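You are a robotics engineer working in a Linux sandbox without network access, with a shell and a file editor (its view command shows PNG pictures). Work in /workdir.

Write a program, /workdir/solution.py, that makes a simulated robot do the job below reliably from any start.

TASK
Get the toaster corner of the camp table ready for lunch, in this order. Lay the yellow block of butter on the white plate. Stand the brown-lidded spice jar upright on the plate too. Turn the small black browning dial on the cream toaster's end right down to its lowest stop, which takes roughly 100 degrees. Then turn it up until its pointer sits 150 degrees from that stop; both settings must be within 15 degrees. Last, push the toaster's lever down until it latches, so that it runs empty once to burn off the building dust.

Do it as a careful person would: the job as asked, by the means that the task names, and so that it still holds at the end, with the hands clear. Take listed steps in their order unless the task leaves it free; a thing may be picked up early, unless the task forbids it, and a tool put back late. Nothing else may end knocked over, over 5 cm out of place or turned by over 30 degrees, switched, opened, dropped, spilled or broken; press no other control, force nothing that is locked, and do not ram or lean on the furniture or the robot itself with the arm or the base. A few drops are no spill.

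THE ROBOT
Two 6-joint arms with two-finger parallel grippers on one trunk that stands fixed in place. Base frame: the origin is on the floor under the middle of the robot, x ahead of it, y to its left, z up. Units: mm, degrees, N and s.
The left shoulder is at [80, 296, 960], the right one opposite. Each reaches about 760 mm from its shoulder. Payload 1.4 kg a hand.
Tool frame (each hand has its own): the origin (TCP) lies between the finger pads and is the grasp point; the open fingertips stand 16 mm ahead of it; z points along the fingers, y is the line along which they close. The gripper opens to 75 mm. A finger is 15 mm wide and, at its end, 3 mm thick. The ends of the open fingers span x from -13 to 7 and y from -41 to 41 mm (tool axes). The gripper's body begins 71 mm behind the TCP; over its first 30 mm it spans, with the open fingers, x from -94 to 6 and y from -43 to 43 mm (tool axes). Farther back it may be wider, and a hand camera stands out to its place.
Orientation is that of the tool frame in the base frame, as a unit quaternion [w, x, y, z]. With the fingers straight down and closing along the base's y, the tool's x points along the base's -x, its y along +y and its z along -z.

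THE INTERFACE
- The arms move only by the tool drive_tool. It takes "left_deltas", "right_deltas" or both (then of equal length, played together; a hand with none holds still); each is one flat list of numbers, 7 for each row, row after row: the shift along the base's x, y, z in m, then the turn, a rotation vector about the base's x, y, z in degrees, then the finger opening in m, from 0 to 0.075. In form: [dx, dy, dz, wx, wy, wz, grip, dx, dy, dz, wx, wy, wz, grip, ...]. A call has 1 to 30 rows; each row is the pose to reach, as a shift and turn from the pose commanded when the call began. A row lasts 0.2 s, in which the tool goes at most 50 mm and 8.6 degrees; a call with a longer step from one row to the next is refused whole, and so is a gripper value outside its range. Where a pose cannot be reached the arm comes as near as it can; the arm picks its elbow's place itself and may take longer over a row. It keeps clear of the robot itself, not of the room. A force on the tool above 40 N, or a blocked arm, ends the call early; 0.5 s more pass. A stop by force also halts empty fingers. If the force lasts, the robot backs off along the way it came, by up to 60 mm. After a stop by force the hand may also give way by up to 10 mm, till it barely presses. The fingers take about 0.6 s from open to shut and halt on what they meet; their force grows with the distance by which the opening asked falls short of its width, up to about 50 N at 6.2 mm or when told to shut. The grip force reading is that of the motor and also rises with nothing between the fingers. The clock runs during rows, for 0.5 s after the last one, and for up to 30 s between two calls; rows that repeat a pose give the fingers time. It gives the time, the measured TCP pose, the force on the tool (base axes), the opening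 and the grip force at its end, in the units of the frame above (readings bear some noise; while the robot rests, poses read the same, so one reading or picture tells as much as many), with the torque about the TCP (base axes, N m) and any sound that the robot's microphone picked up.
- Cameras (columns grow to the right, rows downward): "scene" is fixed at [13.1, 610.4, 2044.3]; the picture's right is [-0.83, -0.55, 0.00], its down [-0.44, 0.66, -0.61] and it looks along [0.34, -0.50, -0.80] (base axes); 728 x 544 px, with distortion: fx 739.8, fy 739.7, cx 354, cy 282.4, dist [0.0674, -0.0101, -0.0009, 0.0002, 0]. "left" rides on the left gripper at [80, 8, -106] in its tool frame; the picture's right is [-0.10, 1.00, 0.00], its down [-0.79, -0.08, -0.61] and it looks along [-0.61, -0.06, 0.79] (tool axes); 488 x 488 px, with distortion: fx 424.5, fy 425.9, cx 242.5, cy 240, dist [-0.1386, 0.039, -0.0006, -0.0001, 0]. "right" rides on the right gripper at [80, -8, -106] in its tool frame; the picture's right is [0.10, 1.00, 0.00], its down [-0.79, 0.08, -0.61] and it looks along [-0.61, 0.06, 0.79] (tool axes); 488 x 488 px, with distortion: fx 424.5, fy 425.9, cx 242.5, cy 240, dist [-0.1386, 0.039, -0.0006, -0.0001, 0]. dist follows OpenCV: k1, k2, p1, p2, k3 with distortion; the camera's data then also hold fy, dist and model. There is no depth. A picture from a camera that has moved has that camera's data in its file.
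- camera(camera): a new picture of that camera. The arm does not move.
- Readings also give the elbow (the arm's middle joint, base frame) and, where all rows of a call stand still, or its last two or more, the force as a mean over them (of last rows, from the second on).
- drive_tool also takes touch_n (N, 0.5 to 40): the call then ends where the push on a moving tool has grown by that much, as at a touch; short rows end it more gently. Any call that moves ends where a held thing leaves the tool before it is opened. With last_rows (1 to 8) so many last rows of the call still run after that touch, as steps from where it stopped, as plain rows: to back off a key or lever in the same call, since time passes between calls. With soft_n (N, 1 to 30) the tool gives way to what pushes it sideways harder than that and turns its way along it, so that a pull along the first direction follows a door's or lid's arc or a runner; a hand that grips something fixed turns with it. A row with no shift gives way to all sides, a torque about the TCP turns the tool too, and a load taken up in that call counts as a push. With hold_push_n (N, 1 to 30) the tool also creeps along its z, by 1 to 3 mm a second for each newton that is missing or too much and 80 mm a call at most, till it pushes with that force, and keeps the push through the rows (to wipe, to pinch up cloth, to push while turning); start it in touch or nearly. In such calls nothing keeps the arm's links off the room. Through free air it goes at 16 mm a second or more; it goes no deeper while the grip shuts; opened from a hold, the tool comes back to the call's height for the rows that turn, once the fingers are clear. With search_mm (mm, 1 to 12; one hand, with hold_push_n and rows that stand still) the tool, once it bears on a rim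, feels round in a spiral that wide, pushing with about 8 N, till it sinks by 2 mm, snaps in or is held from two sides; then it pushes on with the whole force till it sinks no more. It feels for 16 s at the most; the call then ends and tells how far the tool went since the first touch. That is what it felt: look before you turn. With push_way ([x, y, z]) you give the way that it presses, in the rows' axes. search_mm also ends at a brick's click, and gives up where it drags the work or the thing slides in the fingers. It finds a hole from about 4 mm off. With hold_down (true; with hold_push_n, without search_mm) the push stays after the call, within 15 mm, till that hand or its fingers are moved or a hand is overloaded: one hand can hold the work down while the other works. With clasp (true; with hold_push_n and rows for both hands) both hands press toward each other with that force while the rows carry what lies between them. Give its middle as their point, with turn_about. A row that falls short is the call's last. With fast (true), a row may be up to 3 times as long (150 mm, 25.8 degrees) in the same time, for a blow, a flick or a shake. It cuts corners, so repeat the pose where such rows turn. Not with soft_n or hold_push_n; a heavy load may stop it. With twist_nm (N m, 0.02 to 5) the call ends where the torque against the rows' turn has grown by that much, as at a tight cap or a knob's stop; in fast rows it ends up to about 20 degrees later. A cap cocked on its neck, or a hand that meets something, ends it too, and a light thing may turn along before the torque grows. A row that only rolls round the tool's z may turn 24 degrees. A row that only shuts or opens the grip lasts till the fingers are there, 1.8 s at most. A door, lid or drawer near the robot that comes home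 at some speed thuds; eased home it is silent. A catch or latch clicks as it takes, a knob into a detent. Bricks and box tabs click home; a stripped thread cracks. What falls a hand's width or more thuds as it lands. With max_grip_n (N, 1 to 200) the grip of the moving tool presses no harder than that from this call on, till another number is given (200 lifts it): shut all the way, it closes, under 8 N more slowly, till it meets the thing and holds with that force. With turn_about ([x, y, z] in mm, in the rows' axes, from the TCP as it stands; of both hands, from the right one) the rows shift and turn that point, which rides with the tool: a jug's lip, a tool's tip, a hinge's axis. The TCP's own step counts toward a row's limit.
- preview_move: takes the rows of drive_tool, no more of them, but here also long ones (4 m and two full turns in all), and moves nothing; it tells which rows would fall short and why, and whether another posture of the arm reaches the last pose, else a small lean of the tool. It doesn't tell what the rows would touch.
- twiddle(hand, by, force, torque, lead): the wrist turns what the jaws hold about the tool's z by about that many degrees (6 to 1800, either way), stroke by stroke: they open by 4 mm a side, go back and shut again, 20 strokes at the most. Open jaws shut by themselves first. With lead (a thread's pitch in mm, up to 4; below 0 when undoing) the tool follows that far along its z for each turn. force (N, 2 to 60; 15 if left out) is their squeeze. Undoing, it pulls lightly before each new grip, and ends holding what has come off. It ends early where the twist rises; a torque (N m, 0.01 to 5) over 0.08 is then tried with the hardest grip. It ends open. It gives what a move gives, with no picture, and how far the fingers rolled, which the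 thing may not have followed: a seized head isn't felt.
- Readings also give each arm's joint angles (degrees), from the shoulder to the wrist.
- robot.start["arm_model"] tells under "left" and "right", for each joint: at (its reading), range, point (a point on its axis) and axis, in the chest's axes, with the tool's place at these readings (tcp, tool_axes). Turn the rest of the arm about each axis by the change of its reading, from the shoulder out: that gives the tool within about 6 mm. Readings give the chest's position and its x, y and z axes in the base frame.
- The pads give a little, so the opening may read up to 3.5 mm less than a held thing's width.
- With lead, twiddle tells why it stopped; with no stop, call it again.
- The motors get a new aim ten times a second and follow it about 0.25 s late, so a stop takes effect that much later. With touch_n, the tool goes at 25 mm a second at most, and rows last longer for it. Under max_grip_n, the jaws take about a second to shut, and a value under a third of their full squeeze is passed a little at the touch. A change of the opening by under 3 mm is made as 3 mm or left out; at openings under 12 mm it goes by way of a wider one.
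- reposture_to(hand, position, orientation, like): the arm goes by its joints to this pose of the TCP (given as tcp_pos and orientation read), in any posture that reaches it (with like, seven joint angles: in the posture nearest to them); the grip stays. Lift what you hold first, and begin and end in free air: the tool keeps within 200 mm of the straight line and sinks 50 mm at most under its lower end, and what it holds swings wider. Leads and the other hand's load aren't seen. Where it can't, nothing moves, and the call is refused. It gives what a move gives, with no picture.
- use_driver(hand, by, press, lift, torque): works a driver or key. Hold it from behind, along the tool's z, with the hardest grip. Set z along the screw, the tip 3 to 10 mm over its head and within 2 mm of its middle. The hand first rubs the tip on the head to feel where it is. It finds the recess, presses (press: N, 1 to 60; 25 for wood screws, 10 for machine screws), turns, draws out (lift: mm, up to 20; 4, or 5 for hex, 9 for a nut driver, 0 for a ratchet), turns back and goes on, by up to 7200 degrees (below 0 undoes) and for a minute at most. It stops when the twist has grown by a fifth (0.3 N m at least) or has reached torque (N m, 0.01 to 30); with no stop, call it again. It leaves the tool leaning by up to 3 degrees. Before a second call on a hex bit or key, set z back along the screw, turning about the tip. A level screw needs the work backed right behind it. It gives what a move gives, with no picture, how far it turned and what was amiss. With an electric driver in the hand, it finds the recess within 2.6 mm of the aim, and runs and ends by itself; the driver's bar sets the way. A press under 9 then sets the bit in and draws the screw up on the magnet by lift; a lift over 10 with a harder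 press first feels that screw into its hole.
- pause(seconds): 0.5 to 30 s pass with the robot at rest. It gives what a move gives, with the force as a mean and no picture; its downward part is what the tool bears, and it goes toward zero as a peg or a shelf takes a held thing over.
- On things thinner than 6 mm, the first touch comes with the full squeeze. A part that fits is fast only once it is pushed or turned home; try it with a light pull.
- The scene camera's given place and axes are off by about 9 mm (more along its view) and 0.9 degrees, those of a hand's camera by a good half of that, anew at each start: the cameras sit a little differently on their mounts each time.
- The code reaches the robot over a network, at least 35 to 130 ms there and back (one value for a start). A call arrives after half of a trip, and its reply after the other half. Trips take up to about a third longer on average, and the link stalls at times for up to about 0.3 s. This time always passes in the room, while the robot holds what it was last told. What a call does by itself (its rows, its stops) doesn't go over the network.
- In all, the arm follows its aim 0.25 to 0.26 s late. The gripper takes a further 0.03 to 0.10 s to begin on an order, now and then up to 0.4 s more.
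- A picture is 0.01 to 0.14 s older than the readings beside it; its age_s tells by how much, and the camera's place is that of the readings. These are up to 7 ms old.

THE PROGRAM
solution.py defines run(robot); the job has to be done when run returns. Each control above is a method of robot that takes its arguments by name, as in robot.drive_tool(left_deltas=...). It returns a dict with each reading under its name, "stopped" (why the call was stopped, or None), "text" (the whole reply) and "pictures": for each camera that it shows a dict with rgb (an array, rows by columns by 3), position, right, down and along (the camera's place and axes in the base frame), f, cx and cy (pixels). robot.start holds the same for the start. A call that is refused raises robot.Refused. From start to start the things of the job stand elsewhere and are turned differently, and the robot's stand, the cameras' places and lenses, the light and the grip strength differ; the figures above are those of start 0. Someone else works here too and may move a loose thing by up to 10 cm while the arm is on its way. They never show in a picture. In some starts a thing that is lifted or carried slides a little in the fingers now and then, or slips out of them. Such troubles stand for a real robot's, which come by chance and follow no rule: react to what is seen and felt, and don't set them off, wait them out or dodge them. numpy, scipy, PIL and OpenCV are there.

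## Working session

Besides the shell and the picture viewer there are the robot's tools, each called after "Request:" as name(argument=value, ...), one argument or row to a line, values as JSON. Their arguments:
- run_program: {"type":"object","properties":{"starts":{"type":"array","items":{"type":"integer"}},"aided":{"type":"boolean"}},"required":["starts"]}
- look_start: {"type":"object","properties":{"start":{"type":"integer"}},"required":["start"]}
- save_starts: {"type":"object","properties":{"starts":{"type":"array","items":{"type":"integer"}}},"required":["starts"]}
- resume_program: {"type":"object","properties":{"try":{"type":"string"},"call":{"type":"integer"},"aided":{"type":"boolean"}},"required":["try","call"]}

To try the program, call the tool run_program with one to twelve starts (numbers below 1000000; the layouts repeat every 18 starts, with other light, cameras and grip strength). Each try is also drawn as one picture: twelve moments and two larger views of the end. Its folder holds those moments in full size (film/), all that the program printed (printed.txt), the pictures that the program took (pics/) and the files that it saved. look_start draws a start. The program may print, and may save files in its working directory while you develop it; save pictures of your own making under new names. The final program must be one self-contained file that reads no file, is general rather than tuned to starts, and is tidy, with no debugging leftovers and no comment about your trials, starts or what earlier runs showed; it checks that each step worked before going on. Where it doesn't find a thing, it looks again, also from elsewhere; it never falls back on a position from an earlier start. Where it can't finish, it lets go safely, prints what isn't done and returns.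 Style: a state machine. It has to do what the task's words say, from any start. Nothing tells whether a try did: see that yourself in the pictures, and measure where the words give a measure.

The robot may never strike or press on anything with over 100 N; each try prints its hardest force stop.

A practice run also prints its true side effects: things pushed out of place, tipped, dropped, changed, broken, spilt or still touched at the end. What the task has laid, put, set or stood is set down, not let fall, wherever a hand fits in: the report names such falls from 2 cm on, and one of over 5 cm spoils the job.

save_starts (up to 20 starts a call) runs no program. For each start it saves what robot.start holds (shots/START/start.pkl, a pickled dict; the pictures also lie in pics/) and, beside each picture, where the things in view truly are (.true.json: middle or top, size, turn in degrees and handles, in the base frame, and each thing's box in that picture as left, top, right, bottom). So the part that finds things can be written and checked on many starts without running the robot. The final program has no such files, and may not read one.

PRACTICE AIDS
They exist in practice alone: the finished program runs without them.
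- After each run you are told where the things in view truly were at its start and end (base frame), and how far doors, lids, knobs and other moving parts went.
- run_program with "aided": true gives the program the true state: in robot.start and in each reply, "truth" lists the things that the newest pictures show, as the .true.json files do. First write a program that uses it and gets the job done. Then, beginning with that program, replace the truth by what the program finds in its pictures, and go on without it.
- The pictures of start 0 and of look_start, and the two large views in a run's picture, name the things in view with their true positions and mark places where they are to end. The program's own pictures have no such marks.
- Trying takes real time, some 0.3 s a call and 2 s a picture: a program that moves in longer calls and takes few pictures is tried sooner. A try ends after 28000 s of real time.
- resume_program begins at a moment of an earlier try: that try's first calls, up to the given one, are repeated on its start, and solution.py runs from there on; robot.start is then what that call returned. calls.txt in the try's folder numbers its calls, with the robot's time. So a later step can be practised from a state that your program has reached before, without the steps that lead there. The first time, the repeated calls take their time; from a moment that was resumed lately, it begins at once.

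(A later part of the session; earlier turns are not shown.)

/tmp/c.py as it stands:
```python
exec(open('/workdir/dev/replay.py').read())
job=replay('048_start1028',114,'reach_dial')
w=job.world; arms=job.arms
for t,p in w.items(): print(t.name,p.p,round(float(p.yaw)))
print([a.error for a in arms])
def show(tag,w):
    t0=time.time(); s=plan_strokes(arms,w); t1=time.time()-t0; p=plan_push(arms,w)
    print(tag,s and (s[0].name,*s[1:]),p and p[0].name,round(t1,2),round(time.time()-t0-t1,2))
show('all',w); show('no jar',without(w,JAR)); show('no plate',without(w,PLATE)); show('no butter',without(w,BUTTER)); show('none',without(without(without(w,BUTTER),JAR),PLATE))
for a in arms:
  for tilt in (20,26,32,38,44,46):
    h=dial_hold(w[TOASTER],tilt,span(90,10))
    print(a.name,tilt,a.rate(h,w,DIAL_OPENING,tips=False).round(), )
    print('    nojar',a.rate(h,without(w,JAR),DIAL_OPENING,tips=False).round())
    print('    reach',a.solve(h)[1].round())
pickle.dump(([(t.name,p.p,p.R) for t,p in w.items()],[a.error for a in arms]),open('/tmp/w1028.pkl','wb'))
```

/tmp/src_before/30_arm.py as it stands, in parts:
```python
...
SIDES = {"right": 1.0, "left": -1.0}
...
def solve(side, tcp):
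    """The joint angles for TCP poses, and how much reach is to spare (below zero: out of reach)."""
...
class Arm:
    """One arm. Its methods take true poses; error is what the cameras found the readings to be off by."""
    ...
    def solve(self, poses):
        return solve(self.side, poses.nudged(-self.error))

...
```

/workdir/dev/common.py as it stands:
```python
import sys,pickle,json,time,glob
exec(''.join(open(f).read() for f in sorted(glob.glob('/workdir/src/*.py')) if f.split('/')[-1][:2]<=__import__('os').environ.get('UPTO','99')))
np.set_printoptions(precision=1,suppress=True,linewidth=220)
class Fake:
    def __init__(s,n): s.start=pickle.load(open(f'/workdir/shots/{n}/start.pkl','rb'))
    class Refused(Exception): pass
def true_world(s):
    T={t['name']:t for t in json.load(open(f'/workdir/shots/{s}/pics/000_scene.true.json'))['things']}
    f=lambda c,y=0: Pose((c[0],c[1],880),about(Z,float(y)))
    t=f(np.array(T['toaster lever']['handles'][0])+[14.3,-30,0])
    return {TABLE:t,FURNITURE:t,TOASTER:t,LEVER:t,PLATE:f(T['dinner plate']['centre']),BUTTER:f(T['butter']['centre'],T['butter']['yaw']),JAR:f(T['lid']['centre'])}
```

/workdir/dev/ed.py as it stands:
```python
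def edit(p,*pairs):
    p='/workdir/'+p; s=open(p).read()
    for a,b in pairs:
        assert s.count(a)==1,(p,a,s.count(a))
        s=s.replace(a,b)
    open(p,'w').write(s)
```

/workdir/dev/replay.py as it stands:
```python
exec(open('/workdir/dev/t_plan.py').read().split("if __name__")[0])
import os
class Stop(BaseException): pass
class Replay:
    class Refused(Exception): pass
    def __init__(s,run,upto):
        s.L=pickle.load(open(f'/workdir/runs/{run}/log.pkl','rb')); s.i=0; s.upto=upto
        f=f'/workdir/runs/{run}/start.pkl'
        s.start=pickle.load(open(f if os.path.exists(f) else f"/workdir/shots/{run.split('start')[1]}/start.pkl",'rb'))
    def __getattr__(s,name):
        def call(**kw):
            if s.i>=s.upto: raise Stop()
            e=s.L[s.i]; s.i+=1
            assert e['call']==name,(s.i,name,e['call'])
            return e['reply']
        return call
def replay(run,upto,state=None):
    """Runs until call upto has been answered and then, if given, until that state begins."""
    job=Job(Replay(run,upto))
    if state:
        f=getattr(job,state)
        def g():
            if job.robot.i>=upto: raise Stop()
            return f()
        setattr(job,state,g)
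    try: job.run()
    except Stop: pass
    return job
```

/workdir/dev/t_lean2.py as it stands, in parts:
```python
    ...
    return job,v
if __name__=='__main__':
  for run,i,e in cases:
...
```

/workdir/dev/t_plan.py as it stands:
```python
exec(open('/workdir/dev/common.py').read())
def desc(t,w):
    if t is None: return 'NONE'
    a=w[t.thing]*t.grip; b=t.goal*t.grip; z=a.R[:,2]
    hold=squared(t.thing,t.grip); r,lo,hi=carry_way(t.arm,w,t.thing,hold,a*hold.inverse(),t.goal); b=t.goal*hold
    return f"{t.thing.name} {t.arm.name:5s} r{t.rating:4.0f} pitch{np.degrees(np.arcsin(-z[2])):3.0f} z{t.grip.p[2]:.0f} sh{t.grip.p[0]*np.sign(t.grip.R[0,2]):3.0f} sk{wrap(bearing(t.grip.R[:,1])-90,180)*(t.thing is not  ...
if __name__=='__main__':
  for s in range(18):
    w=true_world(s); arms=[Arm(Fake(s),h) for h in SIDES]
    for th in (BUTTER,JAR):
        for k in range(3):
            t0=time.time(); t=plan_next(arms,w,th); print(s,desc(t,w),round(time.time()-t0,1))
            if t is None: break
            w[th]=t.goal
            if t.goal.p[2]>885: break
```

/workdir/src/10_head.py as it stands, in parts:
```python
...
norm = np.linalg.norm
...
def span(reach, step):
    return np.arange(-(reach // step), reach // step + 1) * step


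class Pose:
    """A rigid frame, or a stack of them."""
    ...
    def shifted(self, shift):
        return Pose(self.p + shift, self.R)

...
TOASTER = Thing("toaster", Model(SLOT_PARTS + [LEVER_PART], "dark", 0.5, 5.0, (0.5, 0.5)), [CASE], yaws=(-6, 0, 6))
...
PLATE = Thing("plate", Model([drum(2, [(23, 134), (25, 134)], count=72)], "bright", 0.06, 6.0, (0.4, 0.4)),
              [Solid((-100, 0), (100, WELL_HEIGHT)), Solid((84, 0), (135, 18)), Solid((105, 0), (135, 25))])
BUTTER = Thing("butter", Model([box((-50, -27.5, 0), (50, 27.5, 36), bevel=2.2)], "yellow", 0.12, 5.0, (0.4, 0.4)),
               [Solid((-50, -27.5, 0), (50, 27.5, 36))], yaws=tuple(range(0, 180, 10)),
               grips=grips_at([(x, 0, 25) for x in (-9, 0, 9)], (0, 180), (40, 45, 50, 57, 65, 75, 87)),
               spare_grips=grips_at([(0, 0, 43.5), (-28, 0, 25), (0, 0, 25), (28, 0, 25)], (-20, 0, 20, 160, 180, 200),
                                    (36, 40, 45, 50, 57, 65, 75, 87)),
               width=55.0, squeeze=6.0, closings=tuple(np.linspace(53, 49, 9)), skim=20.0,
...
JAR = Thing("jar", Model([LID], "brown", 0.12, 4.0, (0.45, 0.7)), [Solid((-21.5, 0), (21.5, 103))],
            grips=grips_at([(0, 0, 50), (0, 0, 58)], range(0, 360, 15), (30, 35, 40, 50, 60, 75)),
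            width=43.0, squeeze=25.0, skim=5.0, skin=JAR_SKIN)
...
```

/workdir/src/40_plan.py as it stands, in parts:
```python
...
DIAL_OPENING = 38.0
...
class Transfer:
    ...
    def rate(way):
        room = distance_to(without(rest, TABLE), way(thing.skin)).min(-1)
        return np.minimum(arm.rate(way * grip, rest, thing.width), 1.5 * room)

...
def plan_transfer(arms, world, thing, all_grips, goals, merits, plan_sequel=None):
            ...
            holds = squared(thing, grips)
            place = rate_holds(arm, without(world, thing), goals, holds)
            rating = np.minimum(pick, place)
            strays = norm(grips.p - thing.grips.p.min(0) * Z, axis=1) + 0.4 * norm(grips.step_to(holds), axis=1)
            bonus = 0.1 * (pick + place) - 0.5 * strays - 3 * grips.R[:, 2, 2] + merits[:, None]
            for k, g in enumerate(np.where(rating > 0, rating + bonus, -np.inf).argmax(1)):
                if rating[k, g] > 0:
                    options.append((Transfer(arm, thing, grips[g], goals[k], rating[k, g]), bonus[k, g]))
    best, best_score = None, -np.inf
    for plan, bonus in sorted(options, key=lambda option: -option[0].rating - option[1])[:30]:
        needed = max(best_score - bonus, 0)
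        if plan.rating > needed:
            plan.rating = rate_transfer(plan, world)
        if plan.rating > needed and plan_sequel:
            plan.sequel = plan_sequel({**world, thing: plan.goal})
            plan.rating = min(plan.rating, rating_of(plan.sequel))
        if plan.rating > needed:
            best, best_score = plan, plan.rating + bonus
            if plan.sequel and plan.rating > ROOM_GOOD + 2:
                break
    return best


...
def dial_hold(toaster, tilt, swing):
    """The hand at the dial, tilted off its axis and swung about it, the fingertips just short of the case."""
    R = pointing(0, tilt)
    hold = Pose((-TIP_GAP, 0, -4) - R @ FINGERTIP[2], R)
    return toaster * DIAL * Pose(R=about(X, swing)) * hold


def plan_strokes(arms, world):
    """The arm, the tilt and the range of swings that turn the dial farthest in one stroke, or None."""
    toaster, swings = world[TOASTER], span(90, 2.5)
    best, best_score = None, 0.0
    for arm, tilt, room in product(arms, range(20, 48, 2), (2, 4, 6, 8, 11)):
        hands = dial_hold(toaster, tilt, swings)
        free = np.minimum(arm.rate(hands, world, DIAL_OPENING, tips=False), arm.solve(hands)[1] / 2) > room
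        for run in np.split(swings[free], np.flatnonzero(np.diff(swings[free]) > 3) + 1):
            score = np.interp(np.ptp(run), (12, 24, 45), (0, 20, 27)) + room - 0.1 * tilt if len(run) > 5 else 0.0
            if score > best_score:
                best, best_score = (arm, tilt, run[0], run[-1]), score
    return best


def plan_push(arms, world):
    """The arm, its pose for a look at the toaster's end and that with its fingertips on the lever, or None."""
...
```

```bash
cd /workdir; python3 - <<'E'
exec(open('dev/ed.py').read())
edit('dev/replay.py',("            if s.i>=s.upto: raise Stop()\n","            while s.i<len(s.L) and 'held' in s.L[s.i]: s.i+=1\n            if s.i>=s.upto: raise Stop()\n"))
E
python3 /tmp/c.py 2>&1 | tail -60
```

```text
done: butter laid on the plate
done: spice jar stood on the plate
toaster [669.2  24.  880. ] 1
lever [669.2  24.  880. ] 1
plate [489.  142.5 880. ] 1
table [669.2  24.  880. ] 1
furniture [669.2  24.  880. ] 1
butter [480.6 169.5 886. ] 19
jar [502.7 106.3 886. ] 30
[array([ 6.7, -6.4, -8.7, -2.3,  2.1,  2.8]), array([-3.5, -2. ,  1.7, -1.9,  1.3,  3. ])]
all None right 0.65 0.11
no jar None left 0.54 0.09
no plate ('right', 34, np.float64(30.0), np.float64(70.0)) left 0.46 0.08
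no butter None left 0.56 0.11
none ('right', 34, np.float64(30.0), np.float64(70.0)) left 0.45 0.06
right 20 [-12.  -9.  -7.  -4. -45. -34. -19. -21. -24. -26. -27. -26. -23. -20. -16. -16. -12.  -9. -17.]
    nojar [-12.  -9.  -7.  -4.  -9. -12. -17. -21. -24. -26. -27. -26. -23. -20. -16. -16. -12.  -9. -17.]
    reach [-12.  -9.  -7.  -4.   1.   7.  15.  24.  35.  46.  58.  69.  80.  90.  98. 104. 108.  83.  57.]
right 26 [-31. -29. -29. -28. -24. -17.  -8. -20. -24. -22. -21. -21. -22. -24. -24. -21. -17. -13. -17.]
    nojar [-31. -29. -29. -28. -24. -17.  -8. -20. -24. -22. -21. -21. -22. -24. -24. -21. -17. -13. -17.]
    reach [-31. -29. -29. -28. -24. -17.  -8.   3.  16.  30.  44.  58.  71.  83.  93. 101. 105.  83.  57.]
right 32 [-51. -52. -57. -58. -53. -45. -33. -20.  -5. -19. -20. -21. -21. -21. -21. -20. -19. -17. -17.]
    nojar [-51. -52. -57. -58. -53. -45. -33. -20.  -5. -19. -20. -21. -21. -21. -21. -20. -19. -17. -17.]
    reach [-51. -52. -57. -58. -53. -45. -33. -20.  -5.  11.  27.  43.  59.  73.  85.  94. 100.  83.  56.]
right 38 [-70. -86. -96. -94. -86. -74. -60. -45. -27. -10.  -6.  -6.  -7.  -9. -10. -12. -14. -15. -17.]
    nojar [-70. -86. -96. -94. -86. -74. -60. -45. -27. -10.  -6.  -6.  -7.  -9. -10. -12. -14. -15. -17.]
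    reach [-70. -86. -96. -94. -86. -74. -60. -45. -27. -10.   9.  27.  44.  60.  74.  85.  92.  84.  56.]
right 44 [-152. -152. -143. -132. -119. -104.  -88.  -70.  -51.  -31.  -11.  -21.  -17.  -13.    0.   -4.   -7.  -11.  -18.]
    nojar [-152. -152. -143. -132. -119. -104.  -88.  -70.  -51.  -31.  -11.  -21.  -17.  -13.    0.   -4.   -7.  -11.  -18.]
    reach [-152. -152. -143. -132. -119. -104.  -88.  -70.  -51.  -31.  -11.    8.   27.   45.   61.   73.   82.   85.   56.]
right 46 [-242. -178. -159. -145. -130. -114.  -97.  -78.  -59.  -39.  -18.  -25.  -22.  -17.    2.    1.   -3.   -6.  -18.]
    nojar [-242. -178. -159. -145. -130. -114.  -97.  -78.  -59.  -39.  -18.  -25.  -22.  -17.    2.    1.   -3.   -6.  -18.]
    reach [-242. -178. -159. -145. -130. -114.  -97.  -78.  -59.  -39.  -18.    2.   21.   40.   56.   69.   78.   81.   55.]
left 20 [-47. -35. -40. -45. -44. -33. -23. -24. -25. -24. -21. -18. -19. -15. -11.  -8.  -2.  -4. -15.]
    nojar [-47. -26. -19. -12. -16. -20. -23. -24. -25. -24. -21. -18. -19. -15. -11.  -8.  -2.  -4. -15.]
    reach [ 67.  95. 117. 116. 111. 105.  97.  89.  80.  72.  64.  56.  50.  44.  40.  37.  34.  31.  28.]
left 26 [-46. -24. -21. -28. -33. -25. -24. -23. -23. -24. -24. -21. -18. -14.  -9.  -5.   0.  -2. -16.]
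    nojar [-46. -24. -16. -18. -21. -25. -24. -23. -23. -24. -24. -21. -18. -14.  -9.  -5.   0.  -2. -16.]
    reach [ 67.  96. 113. 109. 102.  94.  85.  75.  64.  54.  44.  36.  28.  22.  18.  16.  15.  13.   9.]
left 32 [-45. -22. -17. -18. -19. -19. -19. -18. -17. -16. -14. -12. -10.  -3.  -7.  -8.  -7.  -7. -10.]
    nojar [-45. -22. -17. -18. -19. -19. -19. -18. -17. -16. -14. -12. -10.  -3.  -7.  -8.  -7.  -7. -10.]
    reach [ 67.  97. 104.  98.  90.  81.  70.  58.  46.  34.  23.  13.   4.  -3.  -7.  -8.  -7.  -7. -10.]
left 38 [-44. -21. -11. -10.  -8.  -8. -11.  -8. -10. -11.  -1. -13. -23. -31. -36. -37. -34. -27. -30.]
    nojar [-44. -21. -11. -10.  -8.  -8. -11.  -8. -10. -11.  -1. -13. -23. -31. -36. -37. -34. -27. -30.]
    reach [ 67.  95.  92.  85.  76.  64.  52.  38.  25.  12.  -1. -13. -23. -31. -36. -37. -34. -27. -30.]
left 44 [-43. -19. -18. -21. -21. -21. -21. -21. -21. -12. -26. -39. -50. -60. -68. -71. -68. -53. -52.]
    nojar [-43. -19. -18. -21. -21. -21. -21. -21. -21. -12. -26. -39. -50. -60. -68. -71. -68. -53. -52.]
    reach [ 68.  82.  78.  70.  59.  46.  32.  17.   3. -12. -26. -39. -50. -60. -68. -71. -68. -53. -52.]
left 46 [-42. -19. -23. -25. -25. -25. -25. -25.  -5. -20. -34. -48. -60. -71. -79. -84. -82. -65. -61.]
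    nojar [-42. -19. -23. -25. -25. -25. -25. -25.  -5. -20. -34. -48. -60. -71. -79. -84. -82. -65. -61.]
    reach [ 68.  77.  73.  64.  52.  39.  25.  10.  -5. -20. -34. -48. -60. -71. -79. -84. -82. -65. -61.]
```

```bash
cd /workdir; cat dev/t_moved.py; python3 - <<'E'
import re,glob,numpy as np
n=0
for f in sorted(glob.glob('/workdir/runs/*/notes.txt')):
    T=open(f).read()
    P=[np.array(m.split(','),float) for m in re.findall(r'locate bright 1 \(array\(\[(.*?)\]',T)]
    D=[np.array(m.split(','),float) for m in re.findall(r'locate dark 3 \(array\(\[(.*?)\]',T)]
    if len(P)>4 and 'SET_DOWN' in T:
        n+=1
        d=np.median(P[-3:],0)-np.median(P[:3],0)
        if np.linalg.norm(d[:2])>15: print(f.split('/')[-2],int(f.split('/')[-2].split('start')[1])%18,'moved',d[:2].round(),'rel toaster',(np.median(P[-3:],0)-D[0])[:2].round(), 'lever' if 'PRESS_LEVER' in T else '')
print(n)
E
cat > /tmp/d.py <<'E'
exec(open('/workdir/dev/common.py').read())
for s in range(18):
    w=true_world(s); print(s,w[TOASTER].p[:2],(w[PLATE].p-w[TOASTER].p)[:2])
E
python3 /tmp/d.py
```

```text
exec(open('/workdir/dev/t_plan.py').read().split("if __name__")[0])
# t_moved.py seed n kind: plans after a thing was moved or dropped
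rng=np.random.default_rng(int(sys.argv[1])); kind=sys.argv[3]
for n in range(int(sys.argv[2])):
    s=int(rng.integers(18)); arms=[Arm(Fake(s),h) for h in SIDES]
    for _ in range(500):
        w=true_world(s)
        if kind=='rim':
            th=BUTTER; d=w[BUTTER].p-w[PLATE].p; R=about(Z,bearing(d)+rng.normal(0,15))
            w[th]=Pose(w[PLATE].p+R@[rng.uniform(160,200),0,0],about(Z,w[BUTTER].yaw+rng.normal(0,20)))
        else:
            th=(BUTTER,JAR)[rng.integers(2)]
            w[th]=Pose(w[th].p+about(Z,rng.uniform(0,360))@[rng.uniform(30,100),0,0],about(Z,w[th].yaw+rng.uniform(-20,20)))
        pts=w[th](th.skin if th is JAR else lattice(span(50,5),span(27.5,5.5),(22,))); pts[:,2]=902
        gap=distance_to(without(without(w,th),TABLE),pts).min()
        if gap>1 and (kind!='rim' or gap<15) and w[TABLE].inverse()(pts)[:,0].min()>-275: break
    else: continue
    print(n,'start',s,th.name,'rel plate',(w[th].p-w[PLATE].p)[:2].round(),round(w[th].yaw),'gap',round(gap),flush=True)
    for th in (BUTTER,JAR):
        for k in range(4):
            t0=time.time(); t=plan_next(arms,w,th); print('   ',desc(t,w),round(time.time()-t0,1),flush=True)
            if t is None: break
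            w[t.thing]=t.goal
            if t.goal.p[2]>885 and t.thing is th: break
        if kind=='rim' or t is None: break
030_start149 5 moved [-1. 19.] rel toaster [-151.  203.] lever
031_start36 0 moved [-14.   5.] rel toaster [-176.  211.] lever
048_start1028 2 moved [-19. -87.] rel toaster [-180.  122.] 
100
0 [616.3 -30. ] [-156.3  210. ]
1 [666.3 -30. ] [-168.3  200. ]
2 [666.3  20. ] [-156.3  210. ]
3 [716.3  20. ] [-156.3  210. ]
4 [666.3  20. ] [-154.3  164. ]
5 [616.3 -80. ] [-150.3  200. ]
6 [666.3 -30. ] [-193.3  145. ]
7 [716.3 -80. ] [-148.3  189. ]
8 [666.3  20. ] [-156.3  210. ]
9 [616.3 -80. ] [-156.3  210. ]
10 [666.3 -30. ] [-194.3  173. ]
11 [666.3  20. ] [-171.3  142. ]
12 [716.3  20. ] [-156.3  210. ]
13 [716.3  20. ] [-192.3  201. ]
14 [616.3  20. ] [-190.3  214. ]
15 [666.3 -80. ] [-156.3  210. ]
16 [666.3 -80. ] [-166.3  203. ]
17 [666.3  20. ] [-156.3  210. ]
```

```bash
cd /workdir; cat > /tmp/e.py <<'E'
exec(open('/workdir/dev/common.py').read())
def strokes(arms,world,tilts):
    toaster, swings = world[TOASTER], span(90, 2.5)
    best, best_score = None, 0.0
    for arm, tilt in product(arms, tilts):
      hands = dial_hold(toaster, tilt, swings)
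      r=np.minimum(arm.rate(hands, world, DIAL_OPENING, tips=False), arm.solve(hands)[1] / 2)
      for room in (2,4,6,8,11):
        free = r > room
        for run in np.split(swings[free], np.flatnonzero(np.diff(swings[free]) > 3) + 1):
            score = np.interp(np.ptp(run), (12, 24, 45), (0, 20, 27)) + room - 0.1 * tilt if len(run) > 5 else 0.0
            if score > best_score:
                best, best_score = f"{arm.name[0]}{tilt}:{run[0]:.0f},{run[-1]:.0f}/{room}", score
    return best or '-'
for s in (2,0,3,15,9,7,14):
    arms=[Arm(Fake(s),h) for h in SIDES]; w=true_world(s); del w[JAR], w[BUTTER]
    print('start',s,w[TOASTER].p)
    for y in (160,140,120,100,70):
        row=[]
        for x in (-150,-180,-210):
            w[PLATE]=Pose(w[TOASTER].p+[x,y,0]); row.append(f"{strokes(arms,w,range(20,48,2)):16s} {strokes(arms,w,range(48,76,3)):16s}")
        print(y,' | '.join(row))
E
python3 /tmp/e.py
```

```text
start 2 [666.3  20.  880. ]
160 r34:30,72/6      r48:55,78/6      | r34:30,72/6      r48:55,78/6      | r32:20,68/8      r48:55,78/6     
140 r42:50,75/6      r48:55,78/6      | r42:50,75/6      r48:55,78/6      | r38:48,72/6      r48:55,78/6     
120 r46:52,78/2      r48:55,78/6      | r46:52,80/2      r48:55,78/6      | r44:50,78/4      r48:55,78/6     
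100 l22:58,70/2      r48:52,68/2      | -                r48:52,68/2      | -                r51:60,82/2     
70 r42:48,70/2      r48:52,68/2      | l26:45,68/2      r48:52,68/2      | l26:50,72/2      r48:52,68/2     
start 0 [616.3 -30.  880. ]
160 r34:30,72/6      r48:55,78/6      | r34:30,72/6      r48:55,78/6      | r32:20,68/8      r48:55,78/6     
140 r42:50,75/6      r48:55,78/6      | r42:50,75/6      r48:55,78/6      | r26:-72,-32/2    r48:55,78/6     
120 r46:52,78/2      r48:55,78/6      | r46:52,80/2      r48:55,78/6      | r44:50,78/4      r48:55,78/6     
100 l22:58,70/2      r48:52,68/2      | -                r48:52,68/2      | -                r51:60,82/2     
70 r42:48,70/2      r48:52,68/2      | l26:45,68/2      r48:52,68/2      | l26:50,72/2      r48:52,68/2     
start 3 [716.3  20.  880. ]
160 r34:32,75/4      r48:58,80/2      | r34:32,75/4      r48:58,80/2      | r30:25,72/4      r48:58,80/2     
140 r40:48,78/4      r48:58,80/2      | r40:48,78/4      r48:58,80/2      | r38:48,72/6      r48:58,80/2     
120 r46:55,78/2      r48:58,80/2      | r46:55,80/2      r48:58,80/2      | r44:52,78/4      r48:58,80/2     
100 -                -                | -                -                | -                r51:65,82/2     
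70 r42:48,70/2      -                | r42:48,68/2      -                | -                -               
start 15 [666.3 -80.  880. ]
160 r34:30,72/6      r48:55,78/6      | r34:30,72/6      r48:55,78/6      | r32:20,68/8      r48:55,78/6     
140 r42:50,75/6      r48:55,78/6      | r42:50,75/6      r48:55,78/6      | r26:-72,-32/2    r48:55,78/6     
120 r46:52,78/2      r48:55,78/6      | r46:52,80/2      r48:55,78/6      | r44:50,78/4      r48:55,78/6     
100 -                r48:52,68/2      | -                r48:52,68/2      | -                r51:60,82/2     
70 r42:48,70/2      r48:52,68/2      | r42:48,68/2      r48:52,68/2      | -                r48:52,68/2     
start 9 [616.3 -80.  880. ]
160 r34:30,72/6      r48:55,78/6      | r34:30,72/6      r48:55,78/6      | r32:20,68/8      r48:55,78/6     
140 r42:50,75/6      r48:55,78/6      | r42:50,75/6      r48:55,78/6      | r26:-72,-32/2    r48:55,78/6     
120 r46:52,78/2      r48:55,78/6      | r46:52,80/2      r48:55,78/6      | r44:50,78/4      r48:55,78/6     
100 -                r48:52,68/2      | -                r48:52,68/2      | -                r51:60,82/2     
70 r42:48,70/2      r48:52,68/2      | r42:48,68/2      r48:52,68/2      | -                r48:52,68/2     
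start 7 [716.3 -80.  880. ]
160 r34:30,72/6      r48:55,78/6      | r34:30,72/6      r48:55,78/6      | r32:20,68/8      r48:55,78/6     
140 r42:50,75/6      r48:55,78/6      | r42:50,75/6      r48:55,78/6      | r38:48,72/6      r48:55,78/6     
120 r46:52,78/2      r48:55,78/6      | r46:52,80/2      r48:55,78/6      | r44:50,78/4      r48:55,78/6     
100 -                r48:52,68/2      | -                r48:52,68/2      | -                r51:60,82/2     
70 r42:48,70/2      r48:52,68/2      | r42:48,68/2      r48:52,68/2      | -                r48:52,68/2     
start 14 [616.3  20.  880. ]
160 r34:30,72/6      r48:55,78/6      | r34:30,72/6      r48:55,78/6      | r32:20,68/8      r48:55,78/6     
140 r42:50,75/6      r48:55,78/6      | r42:50,75/6      r48:55,78/6      | r26:-72,-32/2    r48:55,78/6     
120 r46:52,78/2      r48:55,78/6      | r46:52,80/2      r48:55,78/6      | r44:50,78/4      r48:55,78/6     
100 l32:45,78/2      r48:52,68/2      | l32:45,78/2      r48:52,68/2      | -                r51:60,82/2     
70 l32:18,52/6      r48:52,68/2      | l32:18,70/6      r48:52,68/2      | l32:38,78/2      r48:52,68/2     
```

```bash
cd /workdir; python3 - <<'E'
exec(open('dev/ed.py').read())
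edit('src/40_plan.py',
('''    for arm, tilt, room in product(arms, range(20, 48, 2), (2, 4, 6, 8, 11)):
        hands = dial_hold(toaster, tilt, swings)
        free = np.minimum(arm.rate(hands, world, DIAL_OPENING, tips=False), arm.solve(hands)[1] / 2) > room
''','''    for arm, tilt, room in product(arms, range(20, 56, 2), (0, 2, 4, 6, 8, 11)):
        hands = dial_hold(toaster, tilt, swings)
        free = np.minimum(arm.rate(hands, world, DIAL_OPENING, tips=False), arm.solve(hands)[1] / 2) > room
'''))
E
cat > /tmp/f.py <<'E'
exec(open('/workdir/dev/common.py').read())
def strokes(arms,world,tilts,rooms):
    toaster, swings = world[TOASTER], span(90, 2.5)
    best, best_score = None, 0.0
    for arm, tilt in product(arms, tilts):
      hands = dial_hold(toaster, tilt, swings)
      r=np.minimum(arm.rate(hands, world, DIAL_OPENING, tips=False), arm.solve(hands)[1] / 2)
      for room in rooms:
        free = r > room
        for run in np.split(swings[free], np.flatnonzero(np.diff(swings[free]) > 3) + 1):
            score = np.interp(np.ptp(run), (12, 24, 45), (0, 20, 27)) + room - 0.1 * tilt if len(run) > 5 else 0.0
            if score > best_score:
                best, best_score = f"{arm.name[0]}{tilt}:{run[0]:.0f},{run[-1]:.0f}/{room}", score
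    return best or '-'
if __name__=='__main__':
  for s in range(18):
    arms=[Arm(Fake(s),h) for h in SIDES]; w=true_world(s)
    w[BUTTER]=Pose(w[PLATE].p+[0,28,6]); w[JAR]=Pose(w[PLATE].p+[10,-40,6])
    print(s,strokes(arms,w,range(20,48,2),(2,4,6,8,11)),strokes(arms,w,range(20,56,2),(0,2,4,6,8,11)))
  for s in (2,3,9):
    arms=[Arm(Fake(s),h) for h in SIDES]; w=true_world(s)
    for y in (130,120,110,100,85,70):
        row=[]
        for x in (-150,-180,-210):
            w[PLATE]=Pose(w[TOASTER].p+[x,y,0]); w[BUTTER]=Pose(w[PLATE].p+[0,28,6]); w[JAR]=Pose(w[PLATE].p+[10,-40,6]); p=plan_push(arms,w)
            row.append(f"{strokes(arms,w,range(20,56,2),(0,2,4,6,8,11)):16s} push {p and p[0].name}")
        print(s,y,' | '.join(row))
E
python3 /tmp/f.py; python3 /tmp/c.py 2>&1 | sed -n 11,12p
```

```text
0 r32:20,68/8 r32:20,68/8
1 r32:20,68/8 r32:20,68/8
2 r32:20,68/8 r32:20,68/8
3 r30:25,72/4 r30:25,72/4
4 r32:20,60/8 r32:20,60/8
5 r32:20,68/8 r32:20,68/8
6 r38:48,72/6 r36:30,80/0
7 r32:20,68/8 r32:20,68/8
8 r32:20,68/8 r32:20,68/8
9 r32:20,68/8 r32:20,68/8
10 r32:20,68/8 r32:20,68/8
11 r40:50,75/6 r40:50,75/6
12 r30:25,72/4 r30:25,72/4
13 r30:25,72/4 r30:25,72/4
14 l30:25,62/11 l30:25,62/11
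15 r32:20,68/8 r32:20,68/8
16 r32:20,68/8 r32:20,68/8
17 r32:20,68/8 r32:20,68/8
2 130 r44:50,78/4      push right | r44:50,78/4      push right | r42:50,75/6      push left
2 120 r48:55,78/6      push right | r48:55,78/6      push right | r44:50,78/4      push left
2 110 r50:55,80/2      push right | r50:55,80/2      push right | r48:55,78/6      push left
2 100 r50:55,75/0      push right | r52:60,82/0      push right | r50:55,80/2      push left
2 85 r46:50,68/0      push left | r46:50,68/0      push right | r46:50,68/0      push left
2 70 r36:30,60/0      push left | r42:48,75/0      push left | l26:45,78/0      push left
3 130 r44:52,78/4      push right | r44:52,78/4      push right | r42:50,78/4      push left
3 120 r46:50,82/0      push left | r46:50,82/0      push right | r44:52,78/4      push left
3 110 r50:60,82/0      push left | r48:55,80/0      push right | r46:50,82/0      push left
3 100 r46:50,68/0      push right | r46:50,68/0      push right | r48:55,78/0      push left
3 85 r46:50,68/0      push left | r46:50,68/0      push left | r46:50,68/0      push left
3 70 r36:32,60/0      push left | r42:48,75/0      push left | r46:50,68/0      push left
9 130 r44:50,78/4      push right | r44:50,78/4      push right | r42:50,75/6      push right
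9 120 r48:55,78/6      push right | r48:55,78/6      push right | r44:50,78/4      push right
9 110 r50:55,80/2      push right | r50:55,80/2      push right | r48:55,78/6      push right
9 100 r50:55,75/0      push right | r52:60,82/0      push right | r50:55,80/2      push right
9 85 r46:50,68/0      push right | r46:50,68/0      push right | r46:50,68/0      push right
9 70 r36:30,60/0      push right | r42:48,75/0      push right | r46:50,68/0      push right
all ('right', 48, np.float64(52.5), np.float64(77.5)) right 0.85 0.1
no jar ('right', 48, np.float64(52.5), np.float64(77.5)) left 0.76 0.09
```

```bash
cd /workdir; python3 - <<'E'
exec(open('dev/ed.py').read())
edit('src/40_plan.py',
('''    best, best_score = None, 0.0
    for arm, tilt, room in product(arms, range(20, 56, 2), (0, 2, 4, 6, 8, 11)):
        hands = dial_hold(toaster, tilt, swings)
        free = np.minimum(arm.rate(hands, world, DIAL_OPENING, tips=False), arm.solve(hands)[1] / 2) > room
        for run in np.split(swings[free], np.flatnonzero(np.diff(swings[free]) > 3) + 1):
            score = np.interp(np.ptp(run), (12, 24, 45), (0, 20, 27)) + room - 0.1 * tilt if len(run) > 5 else 0.0
            if score > best_score:
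                best, best_score = (arm, tilt, run[0], run[-1]), score
    return best
''','''    best, best_score = None, -np.inf
    for arm, tilt in product(arms, range(20, 56, 2)):
        hands = dial_hold(toaster, tilt, swings)
        rating = np.minimum(arm.rate(hands, world, DIAL_OPENING, tips=False), arm.solve(hands)[1] / 2)
        for room, merit in (0, -6), (2, 2), (4, 4), (6, 6), (8, 8), (11, 11):
            free = swings[rating > room]
            for run in np.split(free, np.flatnonzero(np.diff(free) > 3) + 1):
                score = np.interp(len(run), (6, 11, 19), (0, 20, 27)) + merit - 0.1 * tilt
                if len(run) > 5 and score > best_score:
                    best, best_score = (arm, tilt, run[0], run[-1]), score
    return best
'''))
E
cat > /tmp/g.py <<'E'
exec(open('/tmp/f.py').read().split("if __name__")[0])
rng=np.random.default_rng(0)
for s in range(18):
  arms=[Arm(Fake(s),h) for h in SIDES]; w=true_world(s); out=[]
  for k in range(3):
    w[PLATE]=w[PLATE].shifted(np.r_[rng.normal(0,2,2),0])
    w[BUTTER]=Pose(w[PLATE].p+[0,28,6]); w[JAR]=Pose(w[PLATE].p+[10,-40,6])
    p=plan_strokes(arms,w)
    out.append(f"{strokes(arms,w,range(20,48,2),(2,4,6,8,11)):15s} {p[0].name[0]}{p[1]}:{p[2]:.0f},{p[3]:.0f}")
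  print(s,' | '.join(out))
E
python3 /tmp/g.py; dev/build.sh dev/rec.py; sed -n 110,120p runs/048_start1028/calls.txt | cut -c1-150
```

```text
0 r32:20,68/8     r32:20,68 | r32:20,68/8     r32:20,68 | r32:20,68/8     r32:20,68
1 r32:20,68/8     r32:20,68 | r32:20,68/8     r32:20,68 | r32:20,68/8     r32:20,68
2 r32:20,68/8     r32:20,68 | r32:20,68/8     r32:20,68 | r32:20,68/8     r32:20,68
3 r30:25,72/4     r30:25,72 | r30:25,72/4     r30:25,72 | r30:25,72/4     r30:25,72
4 r32:20,62/8     r32:20,62 | r32:18,62/6     r32:18,62 | r32:18,65/6     r32:18,65
5 r32:20,68/8     r32:20,68 | r32:20,68/8     r32:20,68 | r32:20,68/8     r32:20,68
6 r38:48,72/6     r38:48,72 | r36:38,78/2     r36:38,78 | r34:18,75/2     r34:18,75
7 r32:20,68/8     r32:20,68 | r32:20,68/8     r32:20,68 | r32:20,68/8     r32:20,68
8 r32:20,68/8     r32:20,68 | r32:20,68/8     r32:20,68 | r32:20,68/8     r32:20,68
9 r32:20,68/8     r32:20,68 | r32:20,68/8     r32:20,68 | r32:20,68/8     r32:20,68
10 r32:20,68/8     r32:20,68 | r32:20,68/8     r32:20,68 | r32:20,68/8     r32:20,68
11 r40:50,75/6     r40:50,75 | r42:50,75/6     r42:50,75 | r40:50,75/6     r40:50,75
12 r30:25,72/4     r30:25,72 | r30:25,72/4     r30:25,72 | r30:25,72/4     r30:25,72
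13 r30:25,72/4     r30:25,72 | r30:25,72/4     r30:25,72 | r30:25,72/4     r30:25,72
14 l30:25,62/11    l30:25,62 | l30:25,62/11    l30:25,62 | l30:25,62/11    l30:25,62
15 r32:20,68/8     r32:20,68 | r32:20,68/8     r32:20,68 | r32:20,68/8     r32:20,68
16 r32:20,68/8     r32:20,68 | r32:20,68/8     r32:20,68 | r32:20,68/8     r32:20,68
17 r32:20,68/8     r32:20,68 | r32:20,68/8     r32:20,68 | r32:20,68/8     r32:20,68
110 184.4 s drive_tool
111 191.2 s drive_tool
112 196.2 s drive_tool
113 196.3 s camera
114 197.1 s camera
115 198.7 s drive_tool
116 199.9 s drive_tool
117 200.0 s camera
118 200.6 s camera
119 202.2 s drive_tool
120 203.4 s drive_tool
```

Request:
resume_program(
  try="048_start1028",
  call=114,
)

```text
start 1028: the program ran to its end; ended at 513 s after 198 calls; force stops 0; side effects: none; picture: runs/049_start1028/film.png
truly, at the start (base frame, mm): butter middle [453.0, -17.0, 898.0], turned -126.0 degrees; dinner plate middle [510.0, 230.0, 892.0], turned 180.0 degrees; spice jar middle [451.0, -152.0, 930.0], turned -156.0 degrees; toaster browning dial middle [662.0, 20.0, 918.0], turned to 100.0 degrees (shut 0.0, open 250.0); toaster lever middle [771.0, 50.0, 1006.0], slid to -0.0 (shut 0.0, open 76.0); lid middle [451.0, -152.0, 974.0], turned -156.0 degrees; green hand towel middle [689.0, -472.0, 913.0], its own corners [[818.0, -299.0, 913.0], [576.0, -296.0, 913.0], [567.0, -637.0, 913.0], [810.0, -640.0, 913.0]], 100% lying open; toaster cancel button middle [665.0, 80.0, 918.0], slid to -0.0 (shut 0.0, open 2.0)
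truly, at the end (base frame, mm): butter middle [482.0, 169.0, 904.0], turned -162.0 degrees; dinner plate middle [490.0, 143.0, 892.0], turned -180.0 degrees; spice jar middle [503.0, 106.0, 936.0], turned -127.0 degrees; toaster browning dial middle [661.0, 22.0, 918.0], turned to 141.5 degrees (shut 0.0, open 250.0); toaster lever middle [771.0, 51.0, 931.0], slid to 75.4 (shut 0.0, open 76.0); lid middle [503.0, 106.0, 981.0], turned -127.0 degrees
truly, parts that move: toaster browning dial turns from 0 (shut) to 250 (open) degrees: 100 at the start, -0 to 150.6 on the way, 141.5 at the end; toaster lever slides from 0 (shut) to 76 (open) mm: -0 at the start, -0 to 75.4 on the way, 75.4 at the end; toaster cancel button slides from 0 (shut) to 2 (open) mm: -0 at the start, -0 to -0 on the way, -0 at the end; microwave door turns from 0 (shut) to 100 (open) degrees: 0 at the start, 0 to 0 on the way, 0 at the end
done: butter laid on the plate
done: spice jar stood on the plate
done: dial turned down to its stop
done: dial turned up by 150 degrees
done: lever latched
```

```bash
cd /workdir; tail -62 runs/049_start1028/notes.txt | cut -c1-250
```

```text
[151]  r t426 n2 at [654.  21. 920.] off [ 0.2 -0.5  0.1 -0.4 -0.2  0. ] dq [0. 0. 0. 0. 0. 0.] strain [-0.1  0.1 -0.6  0.   0.6 -0.5] F [ 0.  1. -1.] gap 38.3 0.0
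[152]   locate dark 3 (array([669.7,  25.9, 880.6]), 0.6, [0.86, 0.94])
[152]   correct right by [-0.4 -2.1 -0.6  0.1  0.   0.1] error [  5.5  -3.5 -13.7  -2.3   0.1   1.4]
[152]   pointer 153.20646988836228
[153]  r t428 n4 at [649.  16. 920.] off [ 0.1 -2.5  0.8 -0.5 -0.6 -0.3] dq [ -0.6   0.6   6.2 -13.2  -2.7   8.1] strain [ 0.   0.5 -0.9  0.   0.4  0.2] F [-3. -1.  3.] gap 38.3 0.0
[154]   locate dark 3 (array([669.2,  21.9, 878.8]), 0.9, [0.89, 0.96])
[154]   correct right by [-0.   2.1  1.2 -0.1 -0.1 -0.2] error [  5.5  -1.4 -12.4  -2.4   0.    1.2]
[154]   pointer 152.77363898942286
[155]  r t428 n1 at [653.  19. 917.] off [-1.  -0.2 -2.2  0.   0.2  0.1] dq [-0.3  1.5 -2.2  0.7 -0.8  0.6] strain [ 0.1  0.3 -0.8 -0.3  0.7  0.1] F [-10.  -3.   1.] gap 38.3 0.0
[156]  r t429 n1 at [653.  21. 920.] off [-1.2  2.2 -0.1  0.1  0.1  0.3] dq [ 0.1 -0.1 -0.  -0.2  0.3  0. ] strain [-0.1  0.2 -0.6 -0.4  0.9  0. ] F [-9. -3.  1.] gap 38.3 0.5
[157]  r t430 n1 at [654.  19. 920.] off [ 0.1 -0.2  0.1  0.1  0.1  0.1] dq [-0.2 -0.1  0.   0.1  0.1 -0.2] strain [-0.   0.2 -0.5 -0.5  1.  -0. ] F [-3.  1. -1.] gap 38.3 0.2
[158]  r t433 n8 at [654.  19. 920.] off [-0.1  0.3  0.3 -0.   0.  -0. ] dq [0. 0. 0. 0. 0. 0.] strain [-0.1  0.2 -0.5 -0.5  1.  -0. ] F [1. 1. 0.] gap 23.2 27.0
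[159]  r t435 n6 at [654.  20. 921.] off [ 0.2  1.3  0.3  1.   0.1 -0.1] dq [ 0.9 -1.9 -4.2 12.9  3.4 -8.8] strain [-0.1 -0.  -0.8  0.7  1.3 -1.1] F [ 1.  0. -1.] gap 23.2 27.2
[160]  r t436 n2 at [654.  20. 919.] off [ 0.1 -0.6 -1.8 -0.6 -0.3  0. ] dq [0. 0. 0. 0. 0. 0.] strain [-0.1 -0.1 -0.8  0.5  1.  -0.4] F [-0. -0. -2.] gap 38.3 0.1
[161]   locate dark 3 (array([669.6,  25.7, 881.3]), 0.5, [0.85, 0.94])
[161]   correct right by [-0.3 -1.9 -1.3  0.1  0.1  0.3] error [  5.2  -3.3 -13.8  -2.3   0.1   1.5]
[161]   pointer 152.86759721570047
[162]  r t438 n4 at [651.  15. 924.] off [ 1.9 -3.4  4.3 -0.5 -0.8 -0.5] dq [ -0.5   0.4   6.1 -12.9  -2.6   8.2] strain [ 0.1  0.5 -0.6 -0.2  0.6  0.3] F [4. 2. 0.] gap 38.3 0.1
[163]   locate dark 3 (array([668.8,  22.5, 879. ]), 0.9, [0.88, 0.95])
[163]   correct right by [ 0.4  1.6  1.  -0.1  0.  -0.2] error [  5.6  -1.7 -12.7  -2.4   0.1   1.3]
[163]   pointer 153.03602940449886
[164]  r t438 n1 at [654.  19. 916.] off [-0.3 -0.1 -3.8  0.2  0.1 -0.2] dq [-0.1  1.6 -1.4 -0.2 -0.8  0.7] strain [ 0.1  0.1 -0.6  0.1  0.5  0. ] F [-11.  -3.   2.] gap 38.3 0.3
[165]  r t439 n1 at [653.  19. 916.] off [-0.7  0.3 -3.7 -0.3  0.5  0.1] dq [ 0.  -0.4 -0.   0.3  0.2 -0.1] strain [ 0.1 -0.1 -0.5 -0.3  0.6  0.2] F [-1. -1. -3.] gap 38.3 0.1
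[166]  r t440 n1 at [654.  19. 918.] off [ 0.1  0.3 -1.2  0.2  0.5 -0. ] dq [-0.1 -0.2 -0.  -0.4 -0.   0.1] strain [ 0.1 -0.3 -0.3 -0.6  0.6 -0.2] F [ 4.  2. -1.] gap 38.3 0.9
[167]  r t443 n8 at [654.  19. 920.] off [-0.2  0.3  1.7  0.3 -0.2  0.3] dq [0. 0. 0. 0. 0. 0.] strain [ 0.1 -0.3 -0.2 -0.3  1.  -0.4] F [ 0.  0. -0.] gap 23.2 27.4
[168]  r t445 n6 at [654.  21. 920.] off [ 0.2  2.   0.   0.5 -0.1 -0.5] dq [ 0.9 -1.9 -4.2 13.   3.4 -9.1] strain [-0.2 -0.3 -0.7  0.8  0.4 -1.1] F [ 0.  0. -0.] gap 23.2 27.0
[169]  r t446 n2 at [654.  21. 921.] off [-0.4 -0.4  0.3 -0.9 -0.2  0.1] dq [0. 0. 0. 0. 0. 0.] strain [-0.2 -0.1 -0.5 -0.2  0.1 -0.2] F [ 2.  1. -2.] gap 38.3 0.0
[170]   locate dark 3 (array([669.8,  25.7, 881.2]), 0.6, [0.87, 0.95])
[170]   correct right by [-0.6 -1.8 -1.1  0.1  0.1  0.1] error [  5.   -3.5 -13.9  -2.4   0.2   1.5]
[170]   pointer 144.12400291222056
[171]  r t449 n10 at [601. -30. 952.] off [-2.8 -0.1 -4.7 -0.1  0.8  0.2] dq [ -3.5 -17.1  21.8  -4.2  -3.3  -1.4] strain [-0.  -0.  -0.6 -0.1  0.2 -0.1] F [ 6.  3. -0.] gap 38.3 0.1
[171] == PARK
[174]  r t465 n71 at [ 180. -305.  976.] off [-2.2 -1.4  1.8  0.  -0.4 -0.3] dq [-16.7 -77.2  35.9  93.7  25.9 -62.4] strain [ 0.8  0.8 -0.5 -0.6  0.4  0.3] F [1. 1. 0.] gap 38.3 0.0
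[174] == SURVEY
[175]   locate dark 3 (array([668.8,  22.9, 879.4]), 0.3, [1.0, 0.93])
[175]   locate bright 1 (array([488.3, 143.3, 882.5]), 0.9, [1.0, 0.99])
[175]   locate yellow 1 (array([482. , 167.5, 880.6]), 18.6, [0.88, 0.99])
[176]   locate brown 1 (array([501.5, 107.9, 889.6]), -4.5, [1.0, 0.97])
[176] == CHOOSE
[176] == REACH_LEVER
[178]  r t478 n56 at [599.  27. 986.] off [-3.8  7.7 -5.5 -0.3  0.3  0.2] dq [ 30.7  84.1 -72.6 -51.5  -4.2  -0.3] strain [-0.1  0.3 -0.6 -0.4 -0.2 -0.1] F [-6. -5. -2.] gap 75.1 0.0
[179]   locate dark 4 (array([670.7,  26.2, 877.2]), -0.1, [1.0, 0.8])
[179]   correct right by [-1.6  0.   2.8 -0.5 -0.   0.5] error [  3.4  -3.4 -11.1  -2.8   0.1   1.9]
[180]  r t481 n7 at [ 619.   32. 1071.] off [-0.9  1.1 -1.6 -0.2  0.2  0.3] dq [ -0.9  -8.2  11.3 -23.8  -0.4   1.6] strain [-0.3  0.2 -0.6 -0.6 -0.2 -0.1] F [11.  6.  3.] gap 0.0 37.7
[181]  r t482 n4 at [ 643.   47. 1066.] off [-0.2 -1.3  2.9  0.2 -0.2 -0. ] dq [  0.2   8.3 -11.9   3.3   0.5   0.2] strain [-0.1  0.6 -0.9 -0.4 -0.1 -0.1] F [ 0. -1.  0.] gap 0.0 38.1
[182]  r t483 n1 at [ 645.   48. 1067.] off [ 1.3  0.   4.   0.4 -0.6  0.1] dq [ 0.1  0.3  0.  -0.1  0.1 -0. ] strain [-0.1  0.6 -0.4 -0.1  0.  -0.1] F [-7. -3. -2.] gap 0.0 38.2
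[183]  r t484 n1 at [ 643.   47. 1063.] off [-0.  -0.9  0.3 -0.2  0.  -0.1] dq [ 0.1  0.1  0.   0.8  0.2 -0. ] strain [-0.   0.6 -0.4 -0.4 -0.1  0. ] F [-4. -3. -1.] gap 0.0 37.6
[183] == PRESS_LEVER
[184]  r t485 n3 at [ 644.   50. 1057.] off [ 1.1  2.2  6.2  0.9 -1.   0.2] dq [ 0.  -0.2  3.3 -3.3 -0.2  0.2] strain [-0.1  0.7 -0.2  0.8  0.1 -0.2] F [11.  6.  3.] gap 0.0 38.0
[185]  r t486 n3 at [ 645.   48. 1056.] off [ 2.1 -0.4 11.1  0.9 -1.6 -0.3] dq [-0.1 -0.   1.5 -0.2  0.1 -0.2] strain [-0.   1.1 -0.2  2.2 -0.1 -0.2] F [ 1. -0.  1.] gap 0.0 37.6
[186]  r t487 n3 at [ 644.   50. 1054.] off [ 0.4  2.5 10.   0.8 -1.4  0.3] dq [ 0.1  0.4  0.3  1.2 -0.2 -0. ] strain [-0.2  1.4  0.2  3.2 -0.  -0.1] F [-2. -2.  3.] gap 0.0 37.7
[187]  r t489 n3 at [ 646.   47. 1053.] off [ 3.  -0.6 10.4  1.1 -1.7 -0.3] dq [-0.1  0.3  0.8  0.5  0.1  0.1] strain [-0.   1.7  0.2  4.8 -0.1 -0.2] F [-4. -2.  3.] gap 0.0 38.0
[188]  r t490 n3 at [ 643.   50. 1049.] off [-0.1  1.7  8.5  0.4 -1.   0.1] dq [ 0.2  0.3  0.4  1.3 -0.1 -0.1] strain [-0.2  2.   0.7  5.2 -0.2 -0.1] F [3. 1. 6.] gap 0.0 37.4
[189]  r t491 n3 at [ 645.   48. 1046.] off [ 2.1 -0.4  9.3  0.7 -1.3 -0.1] dq [-0.1  0.3  1.2 -0.4 -0.   0.1] strain [-0.   2.3  1.   6.  -0.1 -0. ] F [-7. -4.  3.] gap 0.0 38.7
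[190]  r t498 n30 at [ 641.   49. 1003.] off [ -2.6   1.4 -11.5  -0.5   1.4   0.3] dq [ 0.1  0.6  4.8 -4.   0.   0.1] strain [-0.2  0.1 -0.8 -0.9  0.1 -0.2] F [-3. -1. -3.] gap 0.0 38.0
[191]  r t499 n4 at [ 645.   46. 1069.] off [ 1.8 -1.8  8.5  0.5 -1.1 -0.6] dq [ -0.2  -0.6 -10.7   9.8   0.2  -0.2] strain [-0.1  0.5 -0.6 -0.3 -0.5 -0.2] F [-2. -1. -2.] gap 0.0 37.9
[192]  r t502 n10 at [ 582.    5. 1093.] off [-3.  -0.1 -4.  -0.5  1.  -0.1] dq [ -0.7 -19.3  24.2  -4.9  -0.7  -0.2] strain [-0.2  0.2 -0.3 -1.  -0.3 -0.1] F [8. 5. 2.] gap 0.0 38.2
[192] == PARK
[194]  r t513 n51 at [ 182. -303.  976.] off [ 1.1  0.1 -0.2  0.3 -0.7  0. ] dq [-29.7 -64.   48.4  76.4   3.4  -1.4] strain [ 0.3  0.6 -0.5 -0.5  0.2  0.3] F [ 0. -1.  2.] gap 74.5 0.0
[194] == CHECK_LEVER
[195]   locate dark 1 None
[195]   locate dark 1 (array([670. ,  24.9, 804.9]), 0.3, [1.0, 0.69])
```

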